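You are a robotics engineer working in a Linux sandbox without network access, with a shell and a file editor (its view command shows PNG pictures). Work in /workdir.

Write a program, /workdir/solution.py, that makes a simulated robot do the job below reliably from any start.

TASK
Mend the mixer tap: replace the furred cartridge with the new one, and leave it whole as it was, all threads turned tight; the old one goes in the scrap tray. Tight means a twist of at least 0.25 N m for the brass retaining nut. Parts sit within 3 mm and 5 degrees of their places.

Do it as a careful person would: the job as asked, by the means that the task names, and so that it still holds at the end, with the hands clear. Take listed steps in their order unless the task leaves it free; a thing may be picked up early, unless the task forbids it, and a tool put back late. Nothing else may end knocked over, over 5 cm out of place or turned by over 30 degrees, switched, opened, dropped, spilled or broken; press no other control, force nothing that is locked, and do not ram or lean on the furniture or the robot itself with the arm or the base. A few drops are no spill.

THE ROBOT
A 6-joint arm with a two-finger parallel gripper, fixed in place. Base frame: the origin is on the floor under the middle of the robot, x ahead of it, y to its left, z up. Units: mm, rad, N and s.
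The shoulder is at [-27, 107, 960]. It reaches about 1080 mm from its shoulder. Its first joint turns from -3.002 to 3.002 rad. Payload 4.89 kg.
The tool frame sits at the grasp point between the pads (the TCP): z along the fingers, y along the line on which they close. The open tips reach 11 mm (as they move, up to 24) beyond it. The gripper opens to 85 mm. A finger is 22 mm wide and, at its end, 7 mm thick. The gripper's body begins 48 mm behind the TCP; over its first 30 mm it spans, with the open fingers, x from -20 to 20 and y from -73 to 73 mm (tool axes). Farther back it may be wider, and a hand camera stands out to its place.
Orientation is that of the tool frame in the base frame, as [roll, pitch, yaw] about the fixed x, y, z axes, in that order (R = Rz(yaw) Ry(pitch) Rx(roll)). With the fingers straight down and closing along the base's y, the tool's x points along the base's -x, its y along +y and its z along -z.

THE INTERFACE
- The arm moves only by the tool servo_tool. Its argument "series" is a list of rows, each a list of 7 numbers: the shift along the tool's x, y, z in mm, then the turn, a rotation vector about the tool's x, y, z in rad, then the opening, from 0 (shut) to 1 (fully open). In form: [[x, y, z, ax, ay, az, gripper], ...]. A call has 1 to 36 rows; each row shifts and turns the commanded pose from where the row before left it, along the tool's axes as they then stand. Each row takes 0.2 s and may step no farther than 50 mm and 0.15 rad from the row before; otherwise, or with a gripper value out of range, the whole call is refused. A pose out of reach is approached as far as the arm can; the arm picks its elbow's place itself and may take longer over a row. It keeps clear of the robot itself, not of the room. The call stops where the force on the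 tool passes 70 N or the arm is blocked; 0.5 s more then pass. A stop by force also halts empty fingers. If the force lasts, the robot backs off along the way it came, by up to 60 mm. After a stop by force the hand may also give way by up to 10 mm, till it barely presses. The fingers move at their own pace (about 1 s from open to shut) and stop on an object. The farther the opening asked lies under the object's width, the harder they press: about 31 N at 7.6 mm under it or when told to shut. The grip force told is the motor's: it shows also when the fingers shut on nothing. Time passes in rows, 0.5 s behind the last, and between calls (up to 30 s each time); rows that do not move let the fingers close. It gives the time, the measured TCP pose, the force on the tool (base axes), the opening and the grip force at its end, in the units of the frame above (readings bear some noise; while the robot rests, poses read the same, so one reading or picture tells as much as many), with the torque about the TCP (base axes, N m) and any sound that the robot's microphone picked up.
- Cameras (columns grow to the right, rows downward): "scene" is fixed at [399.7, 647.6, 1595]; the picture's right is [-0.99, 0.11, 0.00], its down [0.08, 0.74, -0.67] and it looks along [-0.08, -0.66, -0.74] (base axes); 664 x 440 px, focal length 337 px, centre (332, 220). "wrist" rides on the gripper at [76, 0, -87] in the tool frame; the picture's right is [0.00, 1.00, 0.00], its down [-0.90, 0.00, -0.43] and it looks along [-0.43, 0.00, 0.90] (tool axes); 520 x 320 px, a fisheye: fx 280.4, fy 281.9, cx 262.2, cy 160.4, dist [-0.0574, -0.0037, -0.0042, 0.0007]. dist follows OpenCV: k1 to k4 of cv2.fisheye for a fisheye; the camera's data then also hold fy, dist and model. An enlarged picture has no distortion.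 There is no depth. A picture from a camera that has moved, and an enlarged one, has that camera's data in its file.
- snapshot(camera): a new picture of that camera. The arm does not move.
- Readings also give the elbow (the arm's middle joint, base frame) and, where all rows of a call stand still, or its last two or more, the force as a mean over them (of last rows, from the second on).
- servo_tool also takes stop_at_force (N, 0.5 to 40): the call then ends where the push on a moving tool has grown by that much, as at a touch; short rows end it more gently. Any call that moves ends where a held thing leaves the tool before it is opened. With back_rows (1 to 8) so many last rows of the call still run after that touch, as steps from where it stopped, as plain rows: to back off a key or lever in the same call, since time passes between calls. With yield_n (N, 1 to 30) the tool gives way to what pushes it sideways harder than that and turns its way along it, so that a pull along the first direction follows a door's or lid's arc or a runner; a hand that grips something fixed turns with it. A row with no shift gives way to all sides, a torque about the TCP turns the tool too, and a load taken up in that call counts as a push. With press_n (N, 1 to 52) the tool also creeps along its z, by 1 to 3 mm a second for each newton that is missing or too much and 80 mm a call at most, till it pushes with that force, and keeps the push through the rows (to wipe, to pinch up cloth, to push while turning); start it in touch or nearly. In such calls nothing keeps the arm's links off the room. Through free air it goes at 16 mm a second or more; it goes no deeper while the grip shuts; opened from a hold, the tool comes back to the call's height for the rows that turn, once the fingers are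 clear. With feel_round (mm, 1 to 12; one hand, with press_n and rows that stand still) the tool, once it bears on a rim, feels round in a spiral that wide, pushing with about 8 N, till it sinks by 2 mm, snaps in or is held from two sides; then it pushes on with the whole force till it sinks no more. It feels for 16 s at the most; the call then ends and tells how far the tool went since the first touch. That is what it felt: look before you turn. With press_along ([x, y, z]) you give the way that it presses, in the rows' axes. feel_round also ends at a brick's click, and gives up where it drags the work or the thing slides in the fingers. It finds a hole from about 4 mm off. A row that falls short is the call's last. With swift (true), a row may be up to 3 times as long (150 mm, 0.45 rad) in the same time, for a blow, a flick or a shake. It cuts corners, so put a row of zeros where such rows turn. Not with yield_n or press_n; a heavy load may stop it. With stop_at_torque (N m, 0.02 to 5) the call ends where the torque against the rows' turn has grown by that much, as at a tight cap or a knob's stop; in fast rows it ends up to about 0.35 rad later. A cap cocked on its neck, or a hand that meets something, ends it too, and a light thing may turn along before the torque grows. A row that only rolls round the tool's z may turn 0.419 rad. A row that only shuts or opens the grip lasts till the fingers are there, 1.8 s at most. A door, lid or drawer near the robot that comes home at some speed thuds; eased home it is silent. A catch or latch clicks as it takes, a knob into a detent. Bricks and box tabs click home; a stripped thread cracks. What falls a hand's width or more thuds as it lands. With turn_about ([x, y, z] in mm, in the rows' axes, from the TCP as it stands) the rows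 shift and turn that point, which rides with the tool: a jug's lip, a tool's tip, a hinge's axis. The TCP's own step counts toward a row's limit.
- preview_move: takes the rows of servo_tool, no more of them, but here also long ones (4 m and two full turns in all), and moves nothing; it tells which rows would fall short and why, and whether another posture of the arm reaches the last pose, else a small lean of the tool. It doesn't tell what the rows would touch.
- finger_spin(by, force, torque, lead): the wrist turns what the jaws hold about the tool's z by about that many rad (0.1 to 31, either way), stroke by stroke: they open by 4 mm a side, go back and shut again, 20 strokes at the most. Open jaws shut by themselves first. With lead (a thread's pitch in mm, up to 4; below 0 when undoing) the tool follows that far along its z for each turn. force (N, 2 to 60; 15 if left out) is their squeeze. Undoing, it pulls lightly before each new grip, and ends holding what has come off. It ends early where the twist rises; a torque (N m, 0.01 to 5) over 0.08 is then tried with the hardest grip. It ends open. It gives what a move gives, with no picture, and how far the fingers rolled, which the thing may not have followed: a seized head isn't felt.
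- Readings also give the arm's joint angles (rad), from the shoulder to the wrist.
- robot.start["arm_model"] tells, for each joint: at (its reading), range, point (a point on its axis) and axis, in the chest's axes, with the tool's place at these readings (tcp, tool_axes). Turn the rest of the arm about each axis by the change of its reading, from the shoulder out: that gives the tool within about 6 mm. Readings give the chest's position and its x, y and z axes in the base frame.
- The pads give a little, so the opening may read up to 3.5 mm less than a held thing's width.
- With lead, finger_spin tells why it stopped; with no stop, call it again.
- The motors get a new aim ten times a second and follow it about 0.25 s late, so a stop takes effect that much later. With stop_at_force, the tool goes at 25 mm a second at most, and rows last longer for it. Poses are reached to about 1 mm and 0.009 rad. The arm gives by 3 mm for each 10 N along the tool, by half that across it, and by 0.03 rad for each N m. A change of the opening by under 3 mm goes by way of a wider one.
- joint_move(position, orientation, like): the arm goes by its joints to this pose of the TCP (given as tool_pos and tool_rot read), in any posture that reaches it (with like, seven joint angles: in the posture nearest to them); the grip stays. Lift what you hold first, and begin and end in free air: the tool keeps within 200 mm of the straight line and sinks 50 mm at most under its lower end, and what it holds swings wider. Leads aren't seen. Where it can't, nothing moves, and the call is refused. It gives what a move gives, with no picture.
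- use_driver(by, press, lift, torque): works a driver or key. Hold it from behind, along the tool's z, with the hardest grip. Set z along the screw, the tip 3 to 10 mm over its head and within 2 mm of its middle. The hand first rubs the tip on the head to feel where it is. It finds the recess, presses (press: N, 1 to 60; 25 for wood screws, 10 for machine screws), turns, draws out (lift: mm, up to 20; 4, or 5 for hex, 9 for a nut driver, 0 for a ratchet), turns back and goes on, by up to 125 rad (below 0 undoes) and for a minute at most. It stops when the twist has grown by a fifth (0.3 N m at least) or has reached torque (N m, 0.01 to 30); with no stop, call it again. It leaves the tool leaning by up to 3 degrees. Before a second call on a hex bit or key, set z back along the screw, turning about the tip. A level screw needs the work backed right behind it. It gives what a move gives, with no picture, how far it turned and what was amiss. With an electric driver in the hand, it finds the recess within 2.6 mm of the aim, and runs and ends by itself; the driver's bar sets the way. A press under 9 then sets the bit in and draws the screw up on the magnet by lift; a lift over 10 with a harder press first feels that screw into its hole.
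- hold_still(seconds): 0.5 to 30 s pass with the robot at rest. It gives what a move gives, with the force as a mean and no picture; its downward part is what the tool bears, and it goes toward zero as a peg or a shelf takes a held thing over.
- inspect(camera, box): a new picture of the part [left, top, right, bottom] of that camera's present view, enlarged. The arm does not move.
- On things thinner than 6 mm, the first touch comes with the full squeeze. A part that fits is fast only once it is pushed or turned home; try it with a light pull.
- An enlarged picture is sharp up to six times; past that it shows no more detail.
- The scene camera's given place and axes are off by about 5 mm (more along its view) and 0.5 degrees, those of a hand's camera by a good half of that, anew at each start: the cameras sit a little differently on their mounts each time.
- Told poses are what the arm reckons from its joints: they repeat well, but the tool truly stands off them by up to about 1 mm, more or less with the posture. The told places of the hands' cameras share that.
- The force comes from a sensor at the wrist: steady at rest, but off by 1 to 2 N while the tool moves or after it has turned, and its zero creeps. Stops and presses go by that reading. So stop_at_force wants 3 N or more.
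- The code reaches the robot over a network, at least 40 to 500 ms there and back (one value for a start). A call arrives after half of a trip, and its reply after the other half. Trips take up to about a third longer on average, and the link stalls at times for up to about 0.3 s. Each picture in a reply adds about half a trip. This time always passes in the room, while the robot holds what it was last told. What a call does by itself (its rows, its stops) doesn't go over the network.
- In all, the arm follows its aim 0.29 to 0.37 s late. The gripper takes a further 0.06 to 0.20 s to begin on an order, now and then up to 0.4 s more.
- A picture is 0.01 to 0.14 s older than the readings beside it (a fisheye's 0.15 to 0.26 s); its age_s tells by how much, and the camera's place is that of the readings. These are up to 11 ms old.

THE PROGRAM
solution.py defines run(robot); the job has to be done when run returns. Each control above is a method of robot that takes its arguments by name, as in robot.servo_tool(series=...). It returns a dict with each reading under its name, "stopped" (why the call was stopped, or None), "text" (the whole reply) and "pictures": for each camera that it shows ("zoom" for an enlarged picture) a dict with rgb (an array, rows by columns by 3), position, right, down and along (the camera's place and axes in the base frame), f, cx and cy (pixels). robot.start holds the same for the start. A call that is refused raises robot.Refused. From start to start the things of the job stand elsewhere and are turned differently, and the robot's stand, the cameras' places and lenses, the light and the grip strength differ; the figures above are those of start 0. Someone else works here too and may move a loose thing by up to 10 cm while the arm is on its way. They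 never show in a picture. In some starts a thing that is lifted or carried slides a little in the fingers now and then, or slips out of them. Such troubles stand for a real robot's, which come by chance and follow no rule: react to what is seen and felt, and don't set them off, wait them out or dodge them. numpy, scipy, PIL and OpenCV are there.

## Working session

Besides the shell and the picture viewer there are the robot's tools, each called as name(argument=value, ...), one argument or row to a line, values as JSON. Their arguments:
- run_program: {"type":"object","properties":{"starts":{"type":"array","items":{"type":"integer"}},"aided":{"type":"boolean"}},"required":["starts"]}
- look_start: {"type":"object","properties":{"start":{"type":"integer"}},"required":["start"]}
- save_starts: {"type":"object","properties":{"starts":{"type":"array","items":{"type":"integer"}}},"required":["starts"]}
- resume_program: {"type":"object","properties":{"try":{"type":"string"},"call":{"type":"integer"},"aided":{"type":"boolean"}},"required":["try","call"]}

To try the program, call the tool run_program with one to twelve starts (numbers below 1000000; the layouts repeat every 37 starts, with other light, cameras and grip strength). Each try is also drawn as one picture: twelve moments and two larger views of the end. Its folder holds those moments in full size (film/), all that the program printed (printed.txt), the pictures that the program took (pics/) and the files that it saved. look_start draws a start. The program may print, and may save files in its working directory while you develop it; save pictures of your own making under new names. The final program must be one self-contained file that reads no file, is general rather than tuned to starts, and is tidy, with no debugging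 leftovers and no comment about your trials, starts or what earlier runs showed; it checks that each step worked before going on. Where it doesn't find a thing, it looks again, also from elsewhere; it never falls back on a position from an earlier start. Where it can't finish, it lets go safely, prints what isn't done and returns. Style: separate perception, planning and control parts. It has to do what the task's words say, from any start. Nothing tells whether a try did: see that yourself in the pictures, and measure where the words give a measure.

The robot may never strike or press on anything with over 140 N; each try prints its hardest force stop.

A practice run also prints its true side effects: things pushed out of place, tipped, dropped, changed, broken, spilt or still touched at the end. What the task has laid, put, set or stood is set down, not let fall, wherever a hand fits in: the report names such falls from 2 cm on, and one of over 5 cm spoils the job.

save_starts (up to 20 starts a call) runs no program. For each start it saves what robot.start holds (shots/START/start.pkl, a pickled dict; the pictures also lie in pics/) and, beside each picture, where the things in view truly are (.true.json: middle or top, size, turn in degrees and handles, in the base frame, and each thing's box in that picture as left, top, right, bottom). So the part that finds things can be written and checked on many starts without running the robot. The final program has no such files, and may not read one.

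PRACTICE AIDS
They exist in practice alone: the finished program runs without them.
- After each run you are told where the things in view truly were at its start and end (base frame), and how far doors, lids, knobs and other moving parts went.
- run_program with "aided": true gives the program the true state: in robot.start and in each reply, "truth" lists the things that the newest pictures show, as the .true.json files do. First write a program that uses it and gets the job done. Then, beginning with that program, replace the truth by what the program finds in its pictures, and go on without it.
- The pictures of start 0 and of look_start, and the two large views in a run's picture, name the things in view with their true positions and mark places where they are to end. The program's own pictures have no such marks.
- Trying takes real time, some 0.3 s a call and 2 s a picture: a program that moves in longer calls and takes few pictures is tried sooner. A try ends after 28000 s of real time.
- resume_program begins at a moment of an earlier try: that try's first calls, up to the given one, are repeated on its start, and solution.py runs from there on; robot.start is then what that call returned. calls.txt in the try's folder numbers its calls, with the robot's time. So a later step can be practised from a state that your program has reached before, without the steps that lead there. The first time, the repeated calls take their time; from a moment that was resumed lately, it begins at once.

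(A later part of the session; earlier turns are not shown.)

run_program(
  starts=[0,2,3,5,13,18,29,30,33,34,9,12],
  aided=true,
)

```text
start 0: the program ran to its end; ended at 667 s after 318 calls; force stops 0; side effects: none; picture: runs/017_start0/film.png
truly, at the start (base frame, mm): new cartridge middle [763.0, 234.0, 789.0], turned 28.0 degrees; chrome dome cover middle [830.0, 375.0, 888.0], turned -90.0 degrees; tap lever middle [804.0, 375.0, 923.0], turned -90.0 degrees; scrap tray top [845.0, 180.0, 753.0], turned -90.0 degrees
truly, at the end (base frame, mm): chrome dome cover middle [830.0, 375.0, 888.0], turned -90.0 degrees; tap lever middle [805.0, 376.0, 923.0], turned -91.0 degrees; furred cartridge middle [846.0, 180.0, 793.0], turned -90.0 degrees; scrap tray top [845.0, 180.0, 753.0], turned -90.0 degrees; scrap tray middle [845.0, 180.0, 764.0], turned -90.0 degrees; mixer tap body middle [807.0, 375.0, 812.0], turned -90.0 degrees; tap repair work board middle [805.0, 375.0, 744.0], turned -90.0 degrees; mixer tap leaflet middle [1060.0, 417.0, 873.0], turned -93.0 degrees
>>> The nut was tightened to 0.48 N m.
calls 319 cpu 35

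start 2: the program ran to its end; ended at 694 s after 349 calls; force stops 0; side effects: none; picture: runs/017_start2/film.png
truly, at the start (base frame, mm): new cartridge middle [654.0, -186.0, 780.0], turned 110.0 degrees; chrome dome cover middle [530.0, -225.0, 888.0], turned -90.0 degrees; tap lever middle [504.0, -225.0, 923.0], turned -90.0 degrees; scrap tray top [545.0, -420.0, 753.0], turned -90.0 degrees; mixer tap body middle [506.0, -225.0, 812.0], turned -90.0 degrees; mixer tap leaflet middle [829.0, -236.0, 873.0], turned -97.0 degrees
truly, at the end (base frame, mm): chrome dome cover middle [531.0, -226.0, 888.0], turned -90.0 degrees; tap lever middle [505.0, -227.0, 923.0], turned -89.0 degrees; furred cartridge middle [546.0, -421.0, 793.0], turned -91.0 degrees; scrap tray top [545.0, -420.0, 753.0], turned -90.0 degrees; scrap tray middle [545.0, -420.0, 764.0], turned -90.0 degrees; mixer tap body middle [507.0, -226.0, 812.0], turned -90.0 degrees; tap repair work board middle [505.0, -225.0, 744.0], turned -90.0 degrees; mixer tap leaflet middle [829.0, -236.0, 873.0], turned -97.0 degrees
>>> The nut was tightened to 0.50 N m.
calls 350 cpu 35

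start 3: the program ran to its end; ended at 626 s after 305 calls; force stops 0; side effects: none; picture: runs/017_start3/film.png
truly, at the start (base frame, mm): new cartridge middle [711.0, -326.0, 789.0], turned -99.0 degrees; chrome dome cover middle [781.0, -251.0, 888.0], turned -135.0 degrees; tap lever middle [763.0, -233.0, 923.0], turned -135.0 degrees; scrap tray top [591.0, -360.0, 753.0], turned -133.0 degrees; scrap tray middle [591.0, -360.0, 764.0], turned -133.0 degrees
truly, at the end (base frame, mm): chrome dome cover middle [782.0, -252.0, 888.0], turned -135.0 degrees; tap lever middle [764.0, -234.0, 923.0], turned -135.0 degrees; furred cartridge middle [590.0, -361.0, 793.0], turned -136.0 degrees; scrap tray top [591.0, -360.0, 753.0], turned -133.0 degrees; scrap tray middle [591.0, -360.0, 764.0], turned -133.0 degrees; mixer tap body middle [765.0, -236.0, 812.0], turned -135.0 degrees; tap repair work board middle [764.0, -234.0, 744.0], turned -135.0 degrees; mixer tap leaflet middle [993.0, -318.0, 873.0], turned -137.0 degrees
>>> The nut was tightened to 0.44 N m.
calls 306 cpu 36

start 5: the program ran to its end; ended at 685 s after 346 calls; force stops 0; side effects: none; picture: runs/017_start5/film.png
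truly, at the start (base frame, mm): new cartridge middle [638.0, 215.0, 758.0], turned -95.0 degrees; chrome dome cover middle [830.0, 375.0, 888.0], turned -90.0 degrees; tap lever middle [804.0, 375.0, 923.0], turned -90.0 degrees; scrap tray top [794.0, 168.0, 753.0], turned -101.0 degrees
truly, at the end (base frame, mm): chrome dome cover middle [829.0, 374.0, 888.0], turned -97.0 degrees; tap lever middle [803.0, 374.0, 923.0], turned -90.0 degrees; furred cartridge middle [794.0, 167.0, 793.0], turned -90.0 degrees; scrap tray top [794.0, 168.0, 753.0], turned -101.0 degrees; scrap tray middle [794.0, 168.0, 764.0], turned -101.0 degrees; mixer tap body middle [805.0, 374.0, 812.0], turned -90.0 degrees; tap repair work board middle [805.0, 375.0, 744.0], turned -90.0 degrees; mixer tap leaflet middle [1095.0, 375.0, 873.0], turned -86.0 degrees
>>> Setback (fit the retaining nut): the part has slipped from the fingers.
>>> The nut was tightened to 0.44 N m.
calls 347 cpu 40

start 13: the program ran to its end; ended at 895 s after 376 calls; force stops 0; side effects: none; picture: runs/017_start13/film.png
truly, at the start (base frame, mm): new cartridge middle [824.0, 294.0, 758.0], turned 73.0 degrees; chrome dome cover middle [680.0, 325.0, 888.0], turned -90.0 degrees; tap lever middle [654.0, 325.0, 923.0], turned -90.0 degrees; scrap tray top [705.0, 181.0, 753.0], turned -101.0 degrees
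truly, at the end (base frame, mm): chrome dome cover middle [680.0, 325.0, 888.0], turned 64.0 degrees; tap lever middle [654.0, 325.0, 923.0], turned -90.0 degrees; furred cartridge middle [705.0, 181.0, 793.0], turned -89.0 degrees; scrap tray top [705.0, 181.0, 753.0], turned -101.0 degrees; scrap tray middle [705.0, 181.0, 764.0], turned -101.0 degrees; mixer tap body middle [656.0, 325.0, 812.0], turned -90.0 degrees; tap repair work board middle [655.0, 325.0, 744.0], turned -90.0 degrees; mixer tap leaflet middle [939.0, 422.0, 873.0], turned -82.0 degrees
>>> The nut was tightened to 0.45 N m.
>>> Setback (fit the dome): the fingers closed to 39 mm on a part of 54 mm.
calls 377 cpu 49

start 18: the program ran to its end; ended at 628 s after 332 calls; force stops 0; side effects: none; picture: runs/017_start18/film.png
truly, at the start (base frame, mm): new cartridge middle [580.0, -246.0, 757.0], turned 47.0 degrees; chrome dome cover middle [781.0, -321.0, 888.0], turned -135.0 degrees; tap lever middle [763.0, -303.0, 923.0], turned -135.0 degrees; scrap tray top [654.0, -470.0, 753.0], turned -135.0 degrees
truly, at the end (base frame, mm): chrome dome cover middle [782.0, -322.0, 888.0], turned -136.0 degrees; tap lever middle [764.0, -304.0, 923.0], turned -136.0 degrees; furred cartridge middle [654.0, -471.0, 793.0], turned -135.0 degrees; scrap tray top [655.0, -470.0, 753.0], turned -135.0 degrees; scrap tray middle [655.0, -470.0, 764.0], turned -135.0 degrees; mixer tap body middle [765.0, -305.0, 812.0], turned -135.0 degrees; tap repair work board middle [764.0, -304.0, 744.0], turned -135.0 degrees; mixer tap leaflet middle [966.0, -540.0, 873.0], turned -141.0 degrees
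>>> The nut was tightened to 0.45 N m.
calls 333 cpu 35

start 29: the program ran to its end; ended at 637 s after 318 calls; force stops 0; side effects: none; picture: runs/017_start29/film.png
truly, at the start (base frame, mm): new cartridge middle [775.0, -390.0, 789.0], turned 136.0 degrees; chrome dome cover middle [852.0, -321.0, 888.0], turned -135.0 degrees; tap lever middle [834.0, -303.0, 923.0], turned -135.0 degrees; scrap tray top [669.0, -411.0, 753.0], turned 135.0 degrees
truly, at the end (base frame, mm): chrome dome cover middle [852.0, -321.0, 888.0], turned -136.0 degrees; tap lever middle [834.0, -304.0, 923.0], turned -134.0 degrees; furred cartridge middle [666.0, -408.0, 793.0], turned -136.0 degrees; scrap tray middle [669.0, -411.0, 764.0], turned 135.0 degrees; mixer tap body middle [835.0, -305.0, 812.0], turned -135.0 degrees; tap repair work board middle [834.0, -304.0, 744.0], turned -135.0 degrees
>>> The nut was tightened to 0.42 N m.
calls 319 cpu 37

start 30: the program ran to its end; ended at 452 s after 216 calls; force stops 0; side effects: none; picture: runs/017_start30/film.png
truly, at the start (base frame, mm): new cartridge middle [639.0, 213.0, 758.0], turned -84.0 degrees; chrome dome cover middle [830.0, 375.0, 888.0], turned -90.0 degrees; tap lever middle [804.0, 375.0, 923.0], turned -90.0 degrees; scrap tray top [844.0, 212.0, 753.0], turned -45.0 degrees
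truly, at the end (base frame, mm): new cartridge middle [614.0, -139.0, 757.0], turned 55.0 degrees; heat limiter ring middle [755.0, 574.0, 754.0], turned -90.0 degrees; brass retaining nut middle [825.0, 474.0, 758.0], turned -149.0 degrees; chrome dome cover middle [745.0, 263.0, 762.0], turned -150.0 degrees; tap lever middle [739.0, 494.0, 770.0], turned -90.0 degrees; furred cartridge middle [844.0, 211.0, 793.0], turned -91.0 degrees; scrap tray top [844.0, 212.0, 753.0], turned -45.0 degrees
>>> Setback (fit the new cartridge): the part has slipped from the fingers.
>>> Setback (fit the new cartridge): the arm was held up (stopped in row 8: the arm was blocked; the commanded pose is now the measured one).
>>> Setback (fit the new cartridge): the arm was held up (stopped in row 4: the arm was blocked; the commanded pose is now the measured one).
>>> Setback (fit the new cartridge): the arm was held up (stopped in row 4: the arm was blocked; the commanded pose is now the measured one).
>>> Setback (fit the new cartridge): the arm was held up (stopped in row 4: the arm was blocked (forearm on something outside); the commanded pose is now the measured one).
>>> Setback (fit the new cartridge): the arm was held up (stopped in row 4: the arm was blocked; the commanded pose is now the measured one).
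>>> Stopped: it went wrong too often. Not done: fit the new cartridge; fit the retaining nut; fit the dome; fit the limiter ring; fit the lever; see that the furred cartridge is still in the tray.
calls 217 cpu 30

start 33: the program ran to its end; ended at 646 s after 325 calls; force stops 0; side effects: none; picture: runs/017_start33/film.png
truly, at the start (base frame, mm): new cartridge middle [735.0, 219.0, 789.0], turned 106.0 degrees; chrome dome cover middle [830.0, 375.0, 888.0], turned -90.0 degrees; tap lever middle [804.0, 375.0, 923.0], turned -90.0 degrees; scrap tray top [845.0, 180.0, 753.0], turned -90.0 degrees
truly, at the end (base frame, mm): chrome dome cover middle [830.0, 375.0, 888.0], turned 18.0 degrees; tap lever middle [805.0, 375.0, 923.0], turned -91.0 degrees; furred cartridge middle [845.0, 180.0, 793.0], turned -90.0 degrees; scrap tray top [845.0, 180.0, 753.0], turned -90.0 degrees; scrap tray middle [845.0, 180.0, 764.0], turned -90.0 degrees; mixer tap body middle [806.0, 375.0, 812.0], turned -90.0 degrees; tap repair work board middle [805.0, 375.0, 744.0], turned -90.0 degrees; mixer tap leaflet middle [1104.0, 347.0, 873.0], turned -98.0 degrees
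>>> The nut was tightened to 0.46 N m.
>>> Setback (fit the dome): the fingers closed to 39 mm on a part of 54 mm.
calls 326 cpu 39

start 34: the program ran to its end; ended at 734 s after 350 calls; force stops 0; side effects: none; picture: runs/017_start34/film.png
truly, at the start (base frame, mm): new cartridge middle [722.0, 240.0, 789.0], turned -147.0 degrees; chrome dome cover middle [830.0, 375.0, 888.0], turned -90.0 degrees; tap lever middle [804.0, 375.0, 923.0], turned -90.0 degrees; scrap tray top [845.0, 180.0, 753.0], turned -90.0 degrees
truly, at the end (base frame, mm): chrome dome cover middle [828.0, 375.0, 888.0], turned -91.0 degrees; tap lever middle [803.0, 375.0, 923.0], turned -90.0 degrees; furred cartridge middle [845.0, 179.0, 793.0], turned -90.0 degrees; scrap tray top [844.0, 180.0, 753.0], turned -90.0 degrees; scrap tray middle [844.0, 180.0, 764.0], turned -90.0 degrees; mixer tap body middle [805.0, 375.0, 812.0], turned -90.0 degrees; tap repair work board middle [804.0, 375.0, 744.0], turned -90.0 degrees; mixer tap leaflet middle [1136.0, 411.0, 873.0], turned -90.0 degrees
>>> The nut was tightened to 0.45 N m.
calls 351 cpu 35

start 9: the program ran to its end; ended at 666 s after 315 calls; force stops 0; side effects: none; picture: runs/017_start9/film.png
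truly, at the start (base frame, mm): new cartridge middle [578.0, -365.0, 789.0], turned -17.0 degrees; chrome dome cover middle [781.0, -321.0, 888.0], turned -135.0 degrees; tap lever middle [763.0, -303.0, 923.0], turned -135.0 degrees; scrap tray top [654.0, -470.0, 753.0], turned -135.0 degrees
truly, at the end (base frame, mm): chrome dome cover middle [782.0, -321.0, 888.0], turned -136.0 degrees; tap lever middle [764.0, -303.0, 923.0], turned -136.0 degrees; furred cartridge middle [654.0, -470.0, 793.0], turned -136.0 degrees; scrap tray top [654.0, -470.0, 753.0], turned -135.0 degrees; scrap tray middle [654.0, -470.0, 764.0], turned -135.0 degrees; mixer tap body middle [765.0, -305.0, 812.0], turned -135.0 degrees; tap repair work board middle [764.0, -304.0, 744.0], turned -135.0 degrees; mixer tap leaflet middle [947.0, -568.0, 873.0], turned -140.0 degrees
>>> The nut was tightened to 0.61 N m.
calls 316 cpu 35

start 12: the program ran to its end; ended at 633 s after 324 calls; force stops 0; side effects: none; picture: runs/017_start12/film.png
truly, at the start (base frame, mm): new cartridge middle [644.0, -380.0, 789.0], turned -65.0 degrees; chrome dome cover middle [852.0, -322.0, 888.0], turned -135.0 degrees; tap lever middle [834.0, -304.0, 923.0], turned -135.0 degrees; scrap tray top [725.0, -470.0, 753.0], turned -135.0 degrees
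truly, at the end (base frame, mm): chrome dome cover middle [852.0, -321.0, 888.0], turned -145.0 degrees; tap lever middle [834.0, -302.0, 923.0], turned -137.0 degrees; furred cartridge middle [725.0, -470.0, 793.0], turned -135.0 degrees; scrap tray top [725.0, -470.0, 753.0], turned -135.0 degrees; scrap tray middle [725.0, -470.0, 764.0], turned -135.0 degrees; mixer tap body middle [835.0, -304.0, 812.0], turned -135.0 degrees; tap repair work board middle [834.0, -304.0, 744.0], turned -135.0 degrees; mixer tap leaflet middle [1030.0, -498.0, 873.0], turned -139.0 degrees
>>> The nut was tightened to 0.59 N m.
calls 325 cpu 35
```

```bash
cd /workdir/dev; wc -l src/*.py; ls ../runs | tail -15; cat src/00_head.py src/10_geometry.py src/20_shapes.py src/25_parts.py
```

```text
   28 src/00_head.py
   90 src/10_geometry.py
  102 src/20_shapes.py
  120 src/25_parts.py
  210 src/30_view.py
  191 src/35_scene.py
  140 src/38_parts_seen.py
  388 src/40_planning.py
  523 src/50_control.py
  190 src/60_job.py
 1982 total
016_start5
016_start6
016_start7
017_start0
017_start12
017_start13
017_start18
017_start2
017_start29
017_start3
017_start30
017_start33
017_start34
017_start5
017_start9
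"""Replace the cartridge of a mixer tap.

The lever, limiter ring, dome, retaining nut and furred cartridge come off in turn; the old cartridge
goes into the scrap tray, and the tap is built up again round the new one.

The file has five parts: geometry, shapes, perception, planning and control, with the job at the end.
Units are mm, rad, N and N m. A pose is a 4 x 4 matrix. A part's frame has its origin in the middle of
its foot, z along its axis and x toward the spout when it is fitted; the tap's frame lies on the board.
"""
import contextlib
import functools
import itertools
from dataclasses import dataclass

import cv2
import numpy as np
from scipy.optimize import least_squares
from scipy.spatial.transform import Rotation


class Setback(Exception):
    """Something went wrong, and the step can be tried again."""


class Trouble(Exception):
    """The job cannot be finished."""


# ======================================================================================================
# Geometry
# ======================================================================================================

UP = np.array([0.0, 0.0, 1.0])
DEG = np.pi / 180


def shift(x=0.0, y=0.0, z=0.0):
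    pose = np.eye(4)
    pose[:3, 3] = x, y, z
    return pose


def turn(x=0.0, y=0.0, z=0.0):
    """The pose that turns by the rotation vector (x, y, z)."""
    pose = np.eye(4)
    pose[:3, :3] = cv2.Rodrigues(np.array([x, y, z], float))[0]
    return pose


FINGERS_DOWN = turn(x=np.pi)


def inverse(pose):
    back = np.eye(4)
    back[:3, :3] = pose[:3, :3].T
    back[:3, 3] = -pose[:3, :3].T @ pose[:3, 3]
    return back


def apply(pose, points):
    return np.asarray(points, float) @ pose[:3, :3].T + pose[:3, 3]


def place(pose):
    return pose[:3, 3].copy()


def moved_to(pose, point):
    pose = pose.copy()
    pose[:3, 3] = point
    return pose


def at_height(pose, z):
    return moved_to(pose, (pose[0, 3], pose[1, 3], z))


def rotation_vector(pose):
    return Rotation.from_matrix(pose[:3, :3]).as_rotvec()


def blend(pose, other, share):
    change = inverse(pose) @ other
    return pose @ shift(*share * place(change)) @ turn(*share * rotation_vector(change))


def heading(pose):
    return np.arctan2(pose[1, 0], pose[0, 0])


def lean(pose):
    """The angle between a frame's z axis and straight up."""
    return np.arccos(np.clip(pose[2, 2], -1, 1))


def wrap(angle, period=2 * np.pi):
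    return (angle + period / 2) % period - period / 2


def length(vectors):
    return np.linalg.norm(vectors, axis=-1)


def unit(vectors):
    return vectors / (length(vectors)[..., None] + 1e-12)


def leaning(direction):
    """The shortest turn that takes straight up to the given direction."""
    axis = np.cross(UP, direction)
    return turn(*unit(axis) * np.arctan2(length(axis), direction[2]))


def levelled(pose):
    """The same pose with its z axis set straight up by the shortest turn."""
    return moved_to(inverse(leaning(pose[:3, 2])) @ pose, place(pose))


# ======================================================================================================
# Shapes: surface meshes for seeing, simple solids for keeping clear
# ======================================================================================================

SEGMENTS = 48
CREASE = np.cos(20 * DEG)


def loop(radius, z, sides=None, corner=0.0):
    """A level outline: a circle, or a polygon whose flats touch that circle."""
    angle = np.arange(SEGMENTS) * 2 * np.pi / SEGMENTS
    if sides:
        radius = radius / np.cos(wrap(angle - corner - np.pi / sides, 2 * np.pi / sides))
    return np.c_[radius * np.cos(angle), radius * np.sin(angle), np.full(SEGMENTS, float(z))]


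def lathe(*profile):
    return [loop(radius, z) for radius, z in profile]


def block(xs, ys, zs, pose=np.eye(4)):
    outline = np.array([(xs[0], ys[0]), (xs[1], ys[0]), (xs[1], ys[1]), (xs[0], ys[1])], float)
    middle = np.tile(outline.mean(0), (4, 1))
    levels = ((middle, zs[0]), (outline, zs[0]), (outline, zs[1]), (middle, zs[1]))
    return [apply(pose, np.c_[points, np.full(4, z)]) for points, z in levels]


def bar(start, end, half_width, half_height, bevel, pose):
    """A bar with bevelled edges that runs along the x axis of the pose."""
    def section(x, y, z, b):
        outline = ((y, b - z), (y, z - b), (y - b, z), (b - y, z), (-y, z - b), (-y, b - z), (b - y, -z), (y - b, -z))
        return apply(pose, np.c_[np.full(8, x), outline])
    return [section(start, half_width, half_height, bevel), section(end - bevel, half_width, half_height, bevel),
            section(end, half_width - bevel, half_height - bevel, 0.05), section(end, 0, 0, 0)]


def rounded_outline(half_x, half_y, radius, z):
    points = []
    for quarter, (sx, sy) in enumerate(((1, 1), (-1, 1), (-1, -1), (1, -1))):
        for angle in (quarter + np.linspace(0, 1, 7)) * np.pi / 2:
            points.append((sx * (half_x - radius) + radius * np.cos(angle),
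                           sy * (half_y - radius) + radius * np.sin(angle), z))
    return np.array(points)


class Mesh:
    """Surfaces skinned over rows of outlines, each row running from below, round the outside, to above."""

    def __init__(self, *skins):
        self.skins = skins
        ends, sides, triangles = [], [], []
        for skin in skins:
            grid = np.array(skin)
            onward = np.roll(grid, -1, axis=1)
            normals = unit(np.cross(onward[1:] - grid[:-1], grid[1:] - onward[:-1]))
            ends += [np.stack([grid[1:-1], onward[1:-1]], 2), np.stack([grid[:-1], grid[1:]], 2)]
            sides += [np.stack([normals[:-1], normals[1:]], 2), np.stack([normals, np.roll(normals, 1, 1)], 2)]
            triangles += [np.stack([grid[:-1], onward[:-1], onward[1:]], 2),
                          np.stack([grid[:-1], onward[1:], grid[1:]], 2)]
        self.ends, self.sides = (np.concatenate([a.reshape(-1, 2, 3) for a in b]) for b in (ends, sides))
        self.sharp = (self.sides[:, 0] * self.sides[:, 1]).sum(1) < CREASE
        self.triangles = np.concatenate([a.reshape(-1, 3, 3) for a in triangles])
        self.corners = np.unique(self.triangles.reshape(-1, 3).round(3), axis=0)
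        self.middle = (self.corners.min(0) + self.corners.max(0)) / 2
        self.radius = length(self.corners - self.middle).max()

    @classmethod
    def joined(cls, placed):
        return cls(*[apply(pose, skin) for mesh, pose in placed for skin in mesh.skins])

    def hides(self, pose, eye, points):
        """Which of the points this mesh covers, seen from the eye."""
        hidden = np.zeros(len(points), bool)
        rays = points - eye
        near = np.flatnonzero(length(np.cross(unit(rays), apply(pose, self.middle) - eye)) < self.radius)
        if len(near):
            a, b, c = np.moveaxis(apply(pose, self.triangles) - eye, 1, 0)
            normals = np.cross([b, c, a], [c, a, b])
            volumes = (a * normals[0]).sum(1)
            facing = volumes < -1e-3
            normals = (normals[:, facing] / volumes[facing, None]).astype(np.float32)
            for batch in np.array_split(near, len(near) // 300 + 1):
                shares = normals @ rays[batch].T.astype(np.float32)
                hidden[batch] = ((shares.min(0) > -1e-4) & (shares.sum(0) > 1.006)).any(0)
        return hidden

    def edges(self, pose, eye, spacing=2.5):
        """Points on the creases and contours that the eye sees, their directions and the length of each."""
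        facing = ((apply(inverse(pose), eye) - self.ends.mean(1))[:, None] * self.sides).sum(2) > 0
        ends = apply(pose, self.ends[(facing[:, 0] != facing[:, 1]) | (self.sharp & facing.any(1))])
        spans = ends[:, 1] - ends[:, 0]
        counts = np.maximum(1, np.round(length(spans) / spacing)).astype(int)
        owner = np.repeat(np.arange(len(ends)), counts)
        along = np.concatenate([(np.arange(n) + 0.5) / n for n in counts])
        points = ends[owner, 0] + spans[owner] * along[:, None]
        seen = ~self.hides(pose, eye, points)
        return points[seen], unit(spans)[owner][seen], (length(spans) / counts)[owner][seen]

    def lowest(self, pose):
        return apply(pose, self.corners)[:, 2].min()


def box(xs, ys, zs, pose=np.eye(4), rounding=0.0):
    """A solid: its pose, its half sizes, and a radius by which it is widened all round its z axis."""
    bounds = np.array([xs, ys, zs], float)
    return pose @ shift(*bounds.mean(1)), np.ptp(bounds, axis=1) / 2, rounding


def drum(radius, zs):
    return box((0, 0), (0, 0), zs, rounding=radius)


@dataclass(frozen=True, eq=False)
class Part:
    name: str
    mesh: Mesh
    solids: list
    tint: str        # its telling colour, if it has one
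    period: float    # the turn about its axis after which it looks the same
    width: float     # across the sides that the fingers hold
    band: tuple      # from where to where those sides run, over its foot
    tips: float      # the fingertips' height over its foot in the usual grip
    seat: float      # its foot's height over the board when it is fitted
    entry: float     # how far over the seat the close fit begins
    press: float     # the push that sends it home
    snaps: bool      # whether it is heard to go home
    rights: float    # it rocks back onto its foot from this lean
    falls: tuple     # how it can lie other than on its foot


ON_SIDE, ON_HEAD = turn(x=np.pi / 2), turn(x=np.pi)
HANDLE = shift(z=26.5) @ turn(y=-9 * DEG)
SPOUT = shift(z=65) @ turn(y=-10 * DEG)

LEVER = Part(
    'lever',
    Mesh([loop(0, 26), loop(4.7, 26, 4, np.pi / 4), loop(4.7, 11, 4, np.pi / 4)]
         + lathe((21, 11), (21, 0), (24.5, 0), (24.5, 27), (23.9, 29), (22.7, 31), (21, 33), (0, 33)),
         bar(22, 75.4, 9.8, 2.8, 2, HANDLE)),
    [drum(24.5, (0, 33)), box((22, 78), (-10, 10), (-4, 3), HANDLE)],
    tint='', period=2 * np.pi, width=49, band=(0, 26), tips=2.5, seat=153, entry=14, press=17, snaps=True,
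    rights=30 * DEG,
    falls=(turn(y=11 * DEG) @ ON_SIDE, turn(y=11 * DEG) @ inverse(ON_SIDE), turn(y=-5 * DEG) @ ON_HEAD))
RING = Part(
    'limiter ring',
    Mesh(lathe((9.15, 11), (9.15, 0), (15.8, 0), (15.8, 11), (9.15, 11), (9.15, 10.9))),
    [drum(16, (0, 11))],
    tint='red', period=15 * DEG, width=32, band=(0, 11), tips=2.2, seat=152, entry=8, press=6, snaps=False,
    rights=45 * DEG, falls=(ON_SIDE,))
DOME = Part(
    'dome',
    Mesh(lathe((18.4, 26), (18.5, 25.7), (23, 21), (25, 15), (25, 0), (27.1, 0), (27.1, 17.3), (26.35, 20.5),
               (24.75, 23.7), (18.4, 26), (18.4, 25.9))),
    [drum(27, (0, 23)), drum(22, (23, 26))],
    tint='', period=0.1 * DEG, width=54, band=(0, 17), tips=3.5, seat=126, entry=19, press=14, snaps=True,
    rights=35 * DEG, falls=(ON_SIDE, turn(x=110 * DEG), ON_HEAD))
NUT = Part(
    'retaining nut',
    Mesh(lathe((12.5, 17.4), (12.5, 12.4), (18.3, 12.4), (18.3, 0))
         + [loop(21.05, 0, 6), loop(21.05, 16.6, 6), loop(20.25, 17.4, 6)] + lathe((12.5, 17.4), (12.5, 17.3))),
    [drum(23, (0, 17.4))],
    tint='brass', period=60 * DEG, width=42, band=(0, 17), tips=2.6, seat=127.6, entry=13, press=4, snaps=False,
    rights=40 * DEG, falls=(ON_SIDE, ON_HEAD))
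CARTRIDGE = dict(
    mesh=Mesh(lathe((0, 0), (17.5, 0), (17.5, 42), (12, 42), (12, 54), (9, 54), (9, 62), (0, 62)),
              block((-4.5, 4.5), (-4.5, 4.5), (62, 80)),
              *[block((-2, 2), mark, (42, 42.1))[1:] for mark in ((12.5, 17), (-17, -12.5))]),
    solids=[drum(17.5, (0, 42)), drum(12, (42, 62)), drum(6.5, (62, 80))],
    period=np.pi, width=35, band=(0, 42), tips=31, seat=98, entry=28, press=10, snaps=False,
    rights=0.0, falls=(ON_SIDE, ON_SIDE @ turn(z=np.pi / 4)))
OLD = Part('furred cartridge', tint='', **CARTRIDGE)
NEW = Part('new cartridge', tint='blue', **CARTRIDGE)

LEVER_DOTS = {'red': (6, -4, 33.5), 'blue': (6, 4, 33.5)}
RING_TEETH = 24
THREAD_PITCH = 1.5
THREAD_TURNS = 3

PLATE = (-55, 85), (-60, 60), (0, 14)
BODY_MESH = Mesh(lathe((0, 14), (31, 14), (31, 21), (27, 21), (27, 126), (21.45, 126), (21.45, 126.1), (19, 126.1),
                       (17.9, 125), (17.9, 98), (0, 98)),
                 block(*PLATE), bar(26, 102.5, 14.9, 6.7, 2.3, SPOUT))
BODY_SOLIDS = [box(*PLATE), drum(31, (14, 21)), drum(27, (21, 126)), box((20, 108), (-16, 16), (-16, 8), SPOUT)]
TAP_TOP = Mesh(lathe((27, 30), (27, 126), (27, 188)), block((22, 78), (-11, 11), (178, 196)))
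TAP_HEIGHT = 188

BOARD = (-75, 125), (-260, 260), (-9, 0)

TRAY_FLOOR = 4
TRAY_BOTTOM = (-55, 55), (-45, 45), (0, TRAY_FLOOR)
TRAY_MESH = Mesh([rounded_outline(*row) for row in (
    (0, 0, 0, 0), (54, 44, 11, 0), (55, 45, 11, 29.5), (52.5, 42.5, 8.5, 29.5), (50, 40, 8.5, TRAY_FLOOR),
    (0, 0, 0, TRAY_FLOOR))])
TRAY_SOLIDS = ([box(*TRAY_BOTTOM)]
               + [box((51 * side, 56 * side), (-46, 46), (0, 30)) for side in (1, -1)]
               + [box((-56, 56), (41 * side, 46 * side), (0, 30)) for side in (1, -1)])

LEAFLET = (-60, 0), (-215, 215), (0, 285), turn(y=-19 * DEG)
LEAFLET_MESH = Mesh(block(*LEAFLET))

FULL_OPENING = 85.0


def fingertips(opening):
    """How far the fingertips reach beyond the TCP."""
    return float(np.interp(opening, (0, 30, 45, 60, 72, 85), (24, 23, 21.5, 19, 15.5, 11)))


def hand_boxes(opening):
    """The fingers, their links and the palm, as ranges along the tool's axes."""
    tip, inner = fingertips(opening), opening / 2
    finger = (((-11, 11), (inner, inner + 7), (tip - 6, tip)),
              ((-11, 11), (inner, inner + 14), (tip - 38, tip - 6)),
              ((-15, 15), (inner, inner + 30), (tip - 56, tip - 38)),
              ((-20, 20), (0.75 * inner, 62 + 0.14 * opening), (-90, tip - 56)))
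    return ([(xs, sorted(side * y for y in ys), zs) for side in (1, -1) for xs, ys, zs in finger]
            + [((-20, 20), (-30, 30), (-90, -48))])


HAND_FITTINGS = [((62, 99), (-15, 15), (-119, -83)), ((-56, 62), (-20, 20), (-121, -85))]
```

```bash
cd /workdir/dev; cat src/30_view.py src/35_scene.py
```

```text
# ======================================================================================================
# Perception
# ======================================================================================================

class View:
    """One picture with its camera.

    `mount` corrects the told camera pose, `screens` hide what is behind them, and `cast` is taken off the colours.
    """

    def __init__(self, picture, mount=np.eye(4), screens=(), cast=0.0):
        self.rgb = picture['rgb']
        self.told = shift(*picture['position'])
        axes = np.c_[picture['right'], picture['down'], picture['along']]
        self.told[:3, :3] = Rotation.from_matrix(axes).as_matrix()
        self.focal = np.array([picture['f'], picture.get('fy', picture['f'])], float)
        self.centre = np.array([picture['cx'], picture['cy']], float) - 0.5
        self.fisheye = picture['dist'] if picture.get('model') == 'fisheye' else None
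        self.size = np.array(self.rgb.shape[1::-1])
        self.mount = mount
        self.screens = list(screens)
        self.log = np.log(cv2.GaussianBlur(self.rgb.astype(np.float32), (0, 0), 0.8) + 14) - np.float32(cast)

    @property
    def pose(self):
        return self.told @ self.mount

    @property
    def eye(self):
        return place(self.pose)

    def _bent(self, angle):
        return angle * (1 + sum(k * angle ** (2 * n + 2) for n, k in enumerate(self.fisheye)))

    def project(self, points):
        local = apply(inverse(self.pose), points)
        if self.fisheye is None:
            flat = local[..., :2] / np.maximum(local[..., 2:], 1e-3)
        else:
            angle = np.minimum(np.arctan2(length(local[..., :2]), local[..., 2]), 1.5)
            flat = unit(local[..., :2]) * self._bent(angle)[..., None]
        return flat * self.focal + self.centre

    def rays(self, pixels):
        flat = (np.asarray(pixels, float) - self.centre) / self.focal
        if self.fisheye is not None:
            table = np.linspace(0, 1.5, 300)
            flat = unit(flat) * np.tan(np.interp(length(flat), self._bent(table), table))[..., None]
        return unit(np.concatenate([flat, np.ones_like(flat[..., :1])], -1)) @ self.pose[:3, :3].T

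    def on_level(self, pixels, z):
        rays = self.rays(pixels)
        return self.eye + rays * (z - self.eye[2]) / np.minimum(rays[..., 2:], -1e-3)

    def inside(self, pixels, margin=3):
        return ((pixels >= margin) & (pixels < self.size - 1 - margin)).all(-1)

    def pixels_per_mm(self, point):
        return self.focal[0] / length(point - self.eye)

    def shows(self, points, screens=()):
        seen = self.inside(self.project(points))
        for mesh, pose in [*self.screens, *screens]:
            seen &= ~mesh.hides(pose, self.eye, points)
        return seen


def sample(image, pixels):
    """The image's values at these pixels, whatever the shape of their array."""
    pixels = np.asarray(pixels, np.float32)
    if not pixels.size:
        return np.zeros(pixels.shape[:-1] + image.shape[2:], np.float32)
    grid = pixels.reshape(len(pixels), -1, 2)
    values = cv2.remap(image, grid, None, cv2.INTER_LINEAR, borderMode=cv2.BORDER_REPLICATE)
    return values.reshape(pixels.shape[:-1] + image.shape[2:])


# ---- Fitting a mesh to the edges in pictures

FAINT_EDGE = 0.022
FREE = (15, 15, 15, 0.3, 0.3, 0.3)
UPRIGHT = (15, 15, 15, 0.002, 0.002, 0.3)
SLIDING = (15, 15, 0.3, 0.002, 0.002, 0.3)


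@dataclass
class Fit:
    pose: np.ndarray
    quality: float
    seen: float

    @property
    def evidence(self):
        """Millimetres of edge found beyond what clutter would give."""
        return (self.quality - 0.3) * self.seen


class Outline:
    """The edges that a mesh in a pose would show in a view."""

    def __init__(self, view, mesh, pose, screens=(), spacing=2.5):
        points, directions, lengths = mesh.edges(pose, view.eye, spacing)
        seen = view.shows(points, screens)
        points, directions = points[seen], directions[seen]
        self.view = view
        self.local = apply(inverse(pose), points)
        self.scale = view.pixels_per_mm(apply(pose, mesh.middle))
        self.tangents = unit(view.project(points + 0.2 * directions) - view.project(points))
        self.normals = self.tangents[:, ::-1] * (1, -1)
        self.lengths = lengths[seen] * length(np.cross(directions, unit(points - view.eye)))

    def pixels(self, pose):
        return self.view.project(apply(pose, self.local))

    def edge_profile(self, pose, reach):
        """Across each point: offsets in pixels, how clearly an edge runs along there (0 to 1), and its slope."""
        across = np.arange(-reach - 1, reach + 2)
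        patch = sample(self.view.log, self.pixels(pose)[:, None, None]
                       + self.normals[:, None, None] * across[:, None, None]
                       + self.tangents[:, None, None] * np.arange(-3, 4)[:, None])
        slope = (((patch[:, 2:] - patch[:, :-2]).mean(2) / 2) ** 2).sum(-1)
        skew = (((patch[:, 1:-1, 4:] - patch[:, 1:-1, :3]).mean(2) / 4) ** 2).sum(-1)
        return across[1:-1], slope / (slope + 8 * skew + FAINT_EDGE ** 2), np.sqrt(slope)

    def nearest_edges(self, pose, spread):
        """For each point the offset of the likeliest edge, in pixels, and its worth (0 to 1)."""
        spread = max(spread * self.scale, 0.9)
        across, clear, slope = self.edge_profile(pose, int(2.5 * spread) + 2)
        before, here, after = slope[:, :-2], slope[:, 1:-1], slope[:, 2:]
        offsets = across[1:-1] + np.clip((after - before) / (2 * np.maximum(2 * here - before - after, 1e-6)), -1, 1)
        worth = clear[:, 1:-1] * (here >= before) * (here >= after) * np.exp(-0.5 * (offsets / spread) ** 2)
        best = np.arange(len(worth)), worth.argmax(1)
        return offsets[best], worth[best]


def judge(views, mesh, pose, screens=(), spread=0.6):
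    outlines = [Outline(view, mesh, pose, screens) for view in views]
    seen = sum(o.lengths.sum() for o in outlines)
    found = sum(o.lengths @ o.nearest_edges(pose, spread)[1] for o in outlines)
    return Fit(pose, found / max(seen, 40), seen)


def refine(views, mesh, pose, slack=SLIDING, axes=np.eye(4), screens=(), spread=2.0):
    """Draw the mesh onto the nearest edges. `slack` is how far it may shift and turn along the given axes."""
    pivot = moved_to(axes, apply(pose, mesh.middle))
    held = inverse(pivot) @ pose
    slack = np.array(slack, float)
    nudges = np.diag([0.1, 0.1, 0.1, 0.002, 0.002, 0.002])

    def posed(change):
        return pivot @ shift(*change[:3]) @ turn(*change[3:]) @ held

    change = np.zeros(6)
    for width in np.geomspace(spread, 0.4, 4):
        outlines = [Outline(view, mesh, posed(change), screens) for view in views]
        for _ in range(4):
            stiffness, pull = np.diag(slack ** -2), -change / slack ** 2
            now, nudged = posed(change), [posed(change + nudge) for nudge in nudges]
            for o in outlines:
                offsets, worth = o.nearest_edges(now, width)
                pixels = o.pixels(now)
                rates = np.array([((o.pixels(p) - pixels) * o.normals).sum(1) for p in nudged]).T / np.diag(nudges)
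                weights = worth * o.lengths / (4 * (width * o.scale) ** 2)
                stiffness = stiffness + rates.T * weights @ rates
                pull = pull + rates.T * weights @ offsets
            change += np.linalg.solve(stiffness, pull)
    return judge(views, mesh, posed(change), screens)


class EdgeMap:
    """A small copy of a view that tells, for eight directions, where edges run."""

    def __init__(self, view, point):
        self.shrink = min(1.0, 1.1 / view.pixels_per_mm(point))
        small = cv2.resize(view.log, None, fx=self.shrink, fy=self.shrink, interpolation=cv2.INTER_AREA)
        dx, dy = (cv2.Scharr(small, cv2.CV_32F, *order) / 32 for order in ((1, 0), (0, 1)))
        total = (dx ** 2 + dy ** 2).sum(-1)
        self.layers = []
        for angle in np.arange(8) * np.pi / 8:
            slope = ((dx * float(np.cos(angle)) + dy * float(np.sin(angle))) ** 2).sum(-1)
            clear = slope / (slope + 6 * (total - slope) + (2 * FAINT_EDGE) ** 2)
            self.layers.append(cv2.GaussianBlur(clear, (0, 0), 0.7) - 0.5 * cv2.blur(clear, (13, 13)))

    def best_shift(self, outline, pose, reach):
        """Slide the outline over the picture by up to `reach` mm: the best score and its shift in pixels."""
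        span = int(reach * outline.scale * self.shrink) + 1
        layers = [np.pad(layer, span + 1) for layer in self.layers]
        cells = np.round((outline.pixels(pose) + 0.5) * self.shrink - 0.5).astype(int) + 1
        kinds = np.round(np.arctan2(outline.normals[:, 1], outline.normals[:, 0]) * 8 / np.pi).astype(int) % 8
        score = np.zeros((2 * span + 1,) * 2, np.float32)
        for (x, y), kind, weight in zip(cells, kinds, outline.lengths):
            score += float(weight) * layers[kind][y:y + 2 * span + 1, x:x + 2 * span + 1]
        _, best, _, cell = cv2.minMaxLoc(score)
        return best - 0.12 * outline.lengths.sum(), (np.array(cell) - span) / self.shrink


def search(views, mesh, guesses, reach, slack=SLIDING, axes=np.eye(4), screens=(), keep=4):
    """Slide each guessed pose level by up to `reach` mm, refine the likeliest, and give the fits, best first."""
    view = views[0]
    edges = EdgeMap(view, apply(guesses[0], mesh.middle))
    scored = []
    for pose in guesses:
        score, offset = edges.best_shift(Outline(view, mesh, pose, screens, spacing=3.5), pose, reach)
        middle = apply(pose, mesh.middle)
        scored.append((score, shift(*view.on_level(view.project(middle) + offset, middle[2]) - middle) @ pose))
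    scored.sort(key=lambda entry: -entry[0])
    fits = [refine(views, mesh, pose, slack, axes, screens) for _, pose in scored[:keep]]
    return sorted(fits, key=lambda fit: -fit.evidence)


# ---- Colours

TINTS = {'red': ((1, -1, 0), 0.5), 'blue': ((-1, 0, 1), 0.18), 'brass': ((0, 1, -1), 0.52)}
BOARD_HUE = np.array([-0.03, 0.06, -0.03])


def tint_strength(log, tint):
    return log @ np.array(TINTS[tint][0], np.float32)


def tinted(log, tint):
    return tint_strength(log, tint) > TINTS[tint][1]


def colour_agrees(view, part, pose, screens):
    """Whether the surface of a part in this pose shows the part's colour."""
    radii, heights = (part.width / 2 - 1, part.width / 2 - 3), np.linspace(*part.band, 4)
    points = apply(pose, np.concatenate([loop(r, z)[::3] for r in radii for z in heights]))
    colours = sample(view.log, view.project(points[view.shows(points, screens)]))
    if len(colours) < 10:
        return False
    return tinted(colours, part.tint).mean() > 0.25 if part.tint else tinted(colours, 'blue').mean() < 0.25


def pixel_grid(view):
    return np.dstack(np.meshgrid(*(np.arange(n) for n in view.size)))


def silhouettes(view, placed):
    """A mask of the pixels that these placed meshes cover, roughly."""
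    mask = np.zeros(view.rgb.shape[:2], np.uint8)
    for mesh, pose in placed:
        for skin in mesh.skins:
            pixels = view.project(apply(pose, np.concatenate(skin)))
            cv2.fillConvexPoly(mask, cv2.convexHull(pixels.astype(np.int32)), 1)
    return cv2.dilate(mask, np.ones((7, 7))) > 0


def changed(view, earlier, level):
    """A mask of what differs from an earlier view that was taken from about the same place."""
    before = sample(earlier.log, earlier.project(view.on_level(pixel_grid(view), level)))
    before = before + np.median(view.log - before, axis=(0, 1))
    near = np.ones((3, 3))
    return np.maximum(view.log - cv2.dilate(before, near), cv2.erode(before, near) - view.log).max(-1) > 0.13


def patches(views, masks, level):
    """Where the masks' patches lie on a level; those that are large and that several views agree on come first."""
    found = []
    for view, mask in zip(views, masks):
        mask = cv2.morphologyEx(mask.astype(np.uint8), cv2.MORPH_CLOSE, np.ones((5, 5)))
        _, _, stats, centres = cv2.connectedComponentsWithStats(mask)
        found += [(view.on_level(centre, level), np.sqrt(area))
                  for centre, area in zip(centres[1:], stats[1:, cv2.CC_STAT_AREA]) if area >= 12]
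    while found:
        points, weights = (np.array(column) for column in zip(*found))
        near = length(points[:, None] - points) < 35
        group = near[np.argmax(near @ weights)]
        yield np.average(points[group], axis=0, weights=weights[group])
        found = list(itertools.compress(found, ~group))


# ---- The board, the leaflet and the tray

def plan_grid(frame, xs, ys, cell):
    x, y = np.meshgrid(np.arange(*xs, cell), np.arange(*ys, cell))
    return apply(frame, np.dstack([x, y, np.zeros_like(x)]))


def from_above(views, points, measure, screens=()):
    """The sum over the views of a colour measure at a grid of points."""
    return sum(view.shows(points.reshape(-1, 3), screens).reshape(points.shape[:2])
               * measure(sample(view.log, view.project(points))) for view in views).astype(np.float32)


def best_match(plan, pattern, radius, cell, angles):
    """Where, and turned how, a pattern (a function of x and y) matches a plan view best: score, cell and angle."""
    steps = np.arange(-(radius // cell), radius // cell + 1) * cell
    x, y = np.meshgrid(steps, steps)
    matches = []
    for angle in angles:
        kernel = pattern(x * np.cos(angle) + y * np.sin(angle), y * np.cos(angle) - x * np.sin(angle))
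        scores = cv2.filter2D(plan, -1, kernel / np.abs(kernel).sum(), borderType=cv2.BORDER_CONSTANT)
        _, score, _, (column, row) = cv2.minMaxLoc(scores)
        matches.append((score, (row, column), angle))
    return max(matches)


def find_board(views, levels):
    """The likeliest pose of the green board on the wood, as the frame of a tap whose spout faces the robot."""
    half_x, half_y = np.ptp(BOARD[0]) / 2, np.ptp(BOARD[1]) / 2

    def pattern(x, y):
        outside = np.maximum(abs(x) - half_x, abs(y) - half_y)
        return np.clip(-outside / 5, -1, 1) * (outside < 40) * ((abs(y) > PLATE[1][1]) | (outside > -20))

    def green(log):
        return np.clip(log[..., 1] - np.maximum(log[..., 0], log[..., 2] - 0.1), -0.15, 0.15)

    matches = []
    for level in levels:
        points = plan_grid(shift(z=level), (100, 1300), (-1000, 1000), 10)
        score, cell, angle = best_match(from_above(views, points, green), pattern, 340, 10, np.arange(0, 180, 3) * DEG)
        matches.append((score, tuple(points[cell]), angle))
    _, middle, angle = max(matches)
    to_robot = np.arctan2(-middle[1], -middle[0])
    return shift(*middle) @ turn(z=to_robot + wrap(angle - to_robot, np.pi)) @ shift(x=-np.mean(BOARD[0]))


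def colour_cast(view, board):
    """By how much the light and the camera tint the board."""
    points = plan_grid(board, *BOARD[:2], 10).reshape(-1, 3)
    colours = sample(view.log, view.project(points[view.shows(points)]))
    return np.median(colours - colours.mean(1, keepdims=True), axis=0) - BOARD_HUE


def find_leaflet(views, board, screens):
    """The pose of the front foot of the pale leaflet that stands behind the board, or None."""
    def pattern(x, y):
        return np.clip(-x / 4, -1, 1) * (abs(x) < 28) * (abs(y) < LEAFLET[1][1])

    table = board @ shift(z=BOARD[2][0])
    beside = apply(table, [(x, y, 0) for x in range(-70, 120, 10) for y in (-300, 290)])
    wood = np.median([tint_strength(sample(view.log, view.project(beside)), 'blue') for view in views])
    points = plan_grid(table, (-420, BOARD[0][0] - 8), (-600, 600), 4)
    plan = from_above(views, points, lambda log: np.clip((tint_strength(log, 'blue') - wood - 0.2) * 10, -1, 1), screens)
    score, cell, angle = best_match(plan, pattern, 220, 4, np.arange(-40, 41) * DEG)
    return moved_to(board @ turn(z=angle), points[cell]) if score > 0.5 else None


def find_tray(views, level, screens):
    masks = [tinted(view.log, 'red') for view in views]
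    for point in itertools.islice(patches(views, masks, level + TRAY_MESH.middle[2]), 3):
        poses = [shift(*point[:2], level) @ turn(z=angle) for angle in np.arange(0, 180, 5) * DEG]
        clearest = sorted(views, key=lambda view: -view.shows(apply(poses[0], TRAY_MESH.corners), screens).mean()
                          * view.pixels_per_mm(point))
        fit = search(clearest, TRAY_MESH, poses, 40, screens=screens)[0]
        if fit.quality > 0.4 and fit.seen > 250:
            return levelled(at_height(fit.pose, level))
    return None


# ---- Fine marks

def find_dots(view, lever, reach):
    """The pixels of the lever's red and blue dots, sought within `reach` mm of where they are expected."""
    cell = 0.2
    steps = np.arange(-20, 21) * cell
    radius = np.hypot(*np.meshgrid(steps, steps))
    dot, rim = radius < 2, (radius > 2.9) & (radius < 4)
    grids, plans, scores = [], [], []
    for tint, spot in LEVER_DOTS.items():
        grids.append(plan_grid(lever @ shift(*spot), (-reach - 4, reach + 4), (-reach - 4, reach + 4), cell))
        plans.append(tint_strength(sample(view.log, view.project(grids[-1])), tint))
        scores.append(cv2.filter2D(plans[-1], -1, dot / dot.sum() - rim / rim.sum())[20:-20, 20:-20])
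    _, score, _, (column, row) = cv2.minMaxLoc(np.minimum(*scores))
    if score < 0.12:
        return None
    window = np.s_[row:row + 41, column:column + 41]
    middles = []
    for grid, plan in zip(grids, plans):
        halfway = (np.median(plan[window][dot]) + np.median(plan[window][rim])) / 2
        middles.append(grid[window][(plan[window] > halfway) & (radius < 3.4)].mean(0))
    return view.project(middles)


def solve_mount(sightings, lever):
    """From views of the lever's dots: how the hand camera sits on its mount, the lever's pose, and the misfits."""
    def poses(x):
        return shift(*x[:3]) @ turn(*x[3:6] / 1000), lever @ shift(*x[6:9]) @ turn(z=x[9] / 100)

    def misfits(x):
        mount, pose = poses(x)
        dots = apply(pose, list(LEVER_DOTS.values()))
        for view, _ in sightings:
            view.mount = mount
        return np.array([(view.project(dots) - pixels) / view.pixels_per_mm(dots[0]) for view, pixels in sightings])

    usual = np.array([3, 3, 3, 6, 6, 6, 30, 30, 30, 5])
    x = least_squares(lambda x: np.r_[misfits(x).ravel() / 0.2, x / usual], np.zeros(10), loss='soft_l1').x
    return *poses(x), length(misfits(x)).max(1)


def align_teeth(view, pose):
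    """The ring's pose, turned about its axis so that a tooth lies on its x axis."""
    angles = np.arange(720) * np.pi / 360
    rim = np.array([np.c_[r * np.cos(angles), r * np.sin(angles), np.full(720, RING.band[1])] for r in (15.4, 15.8)])
    redness = tint_strength(sample(view.log, view.project(apply(pose, rim))), 'red').mean(0)
    return pose @ turn(z=np.angle(redness @ np.exp(1j * RING_TEETH * angles)) / RING_TEETH)
```

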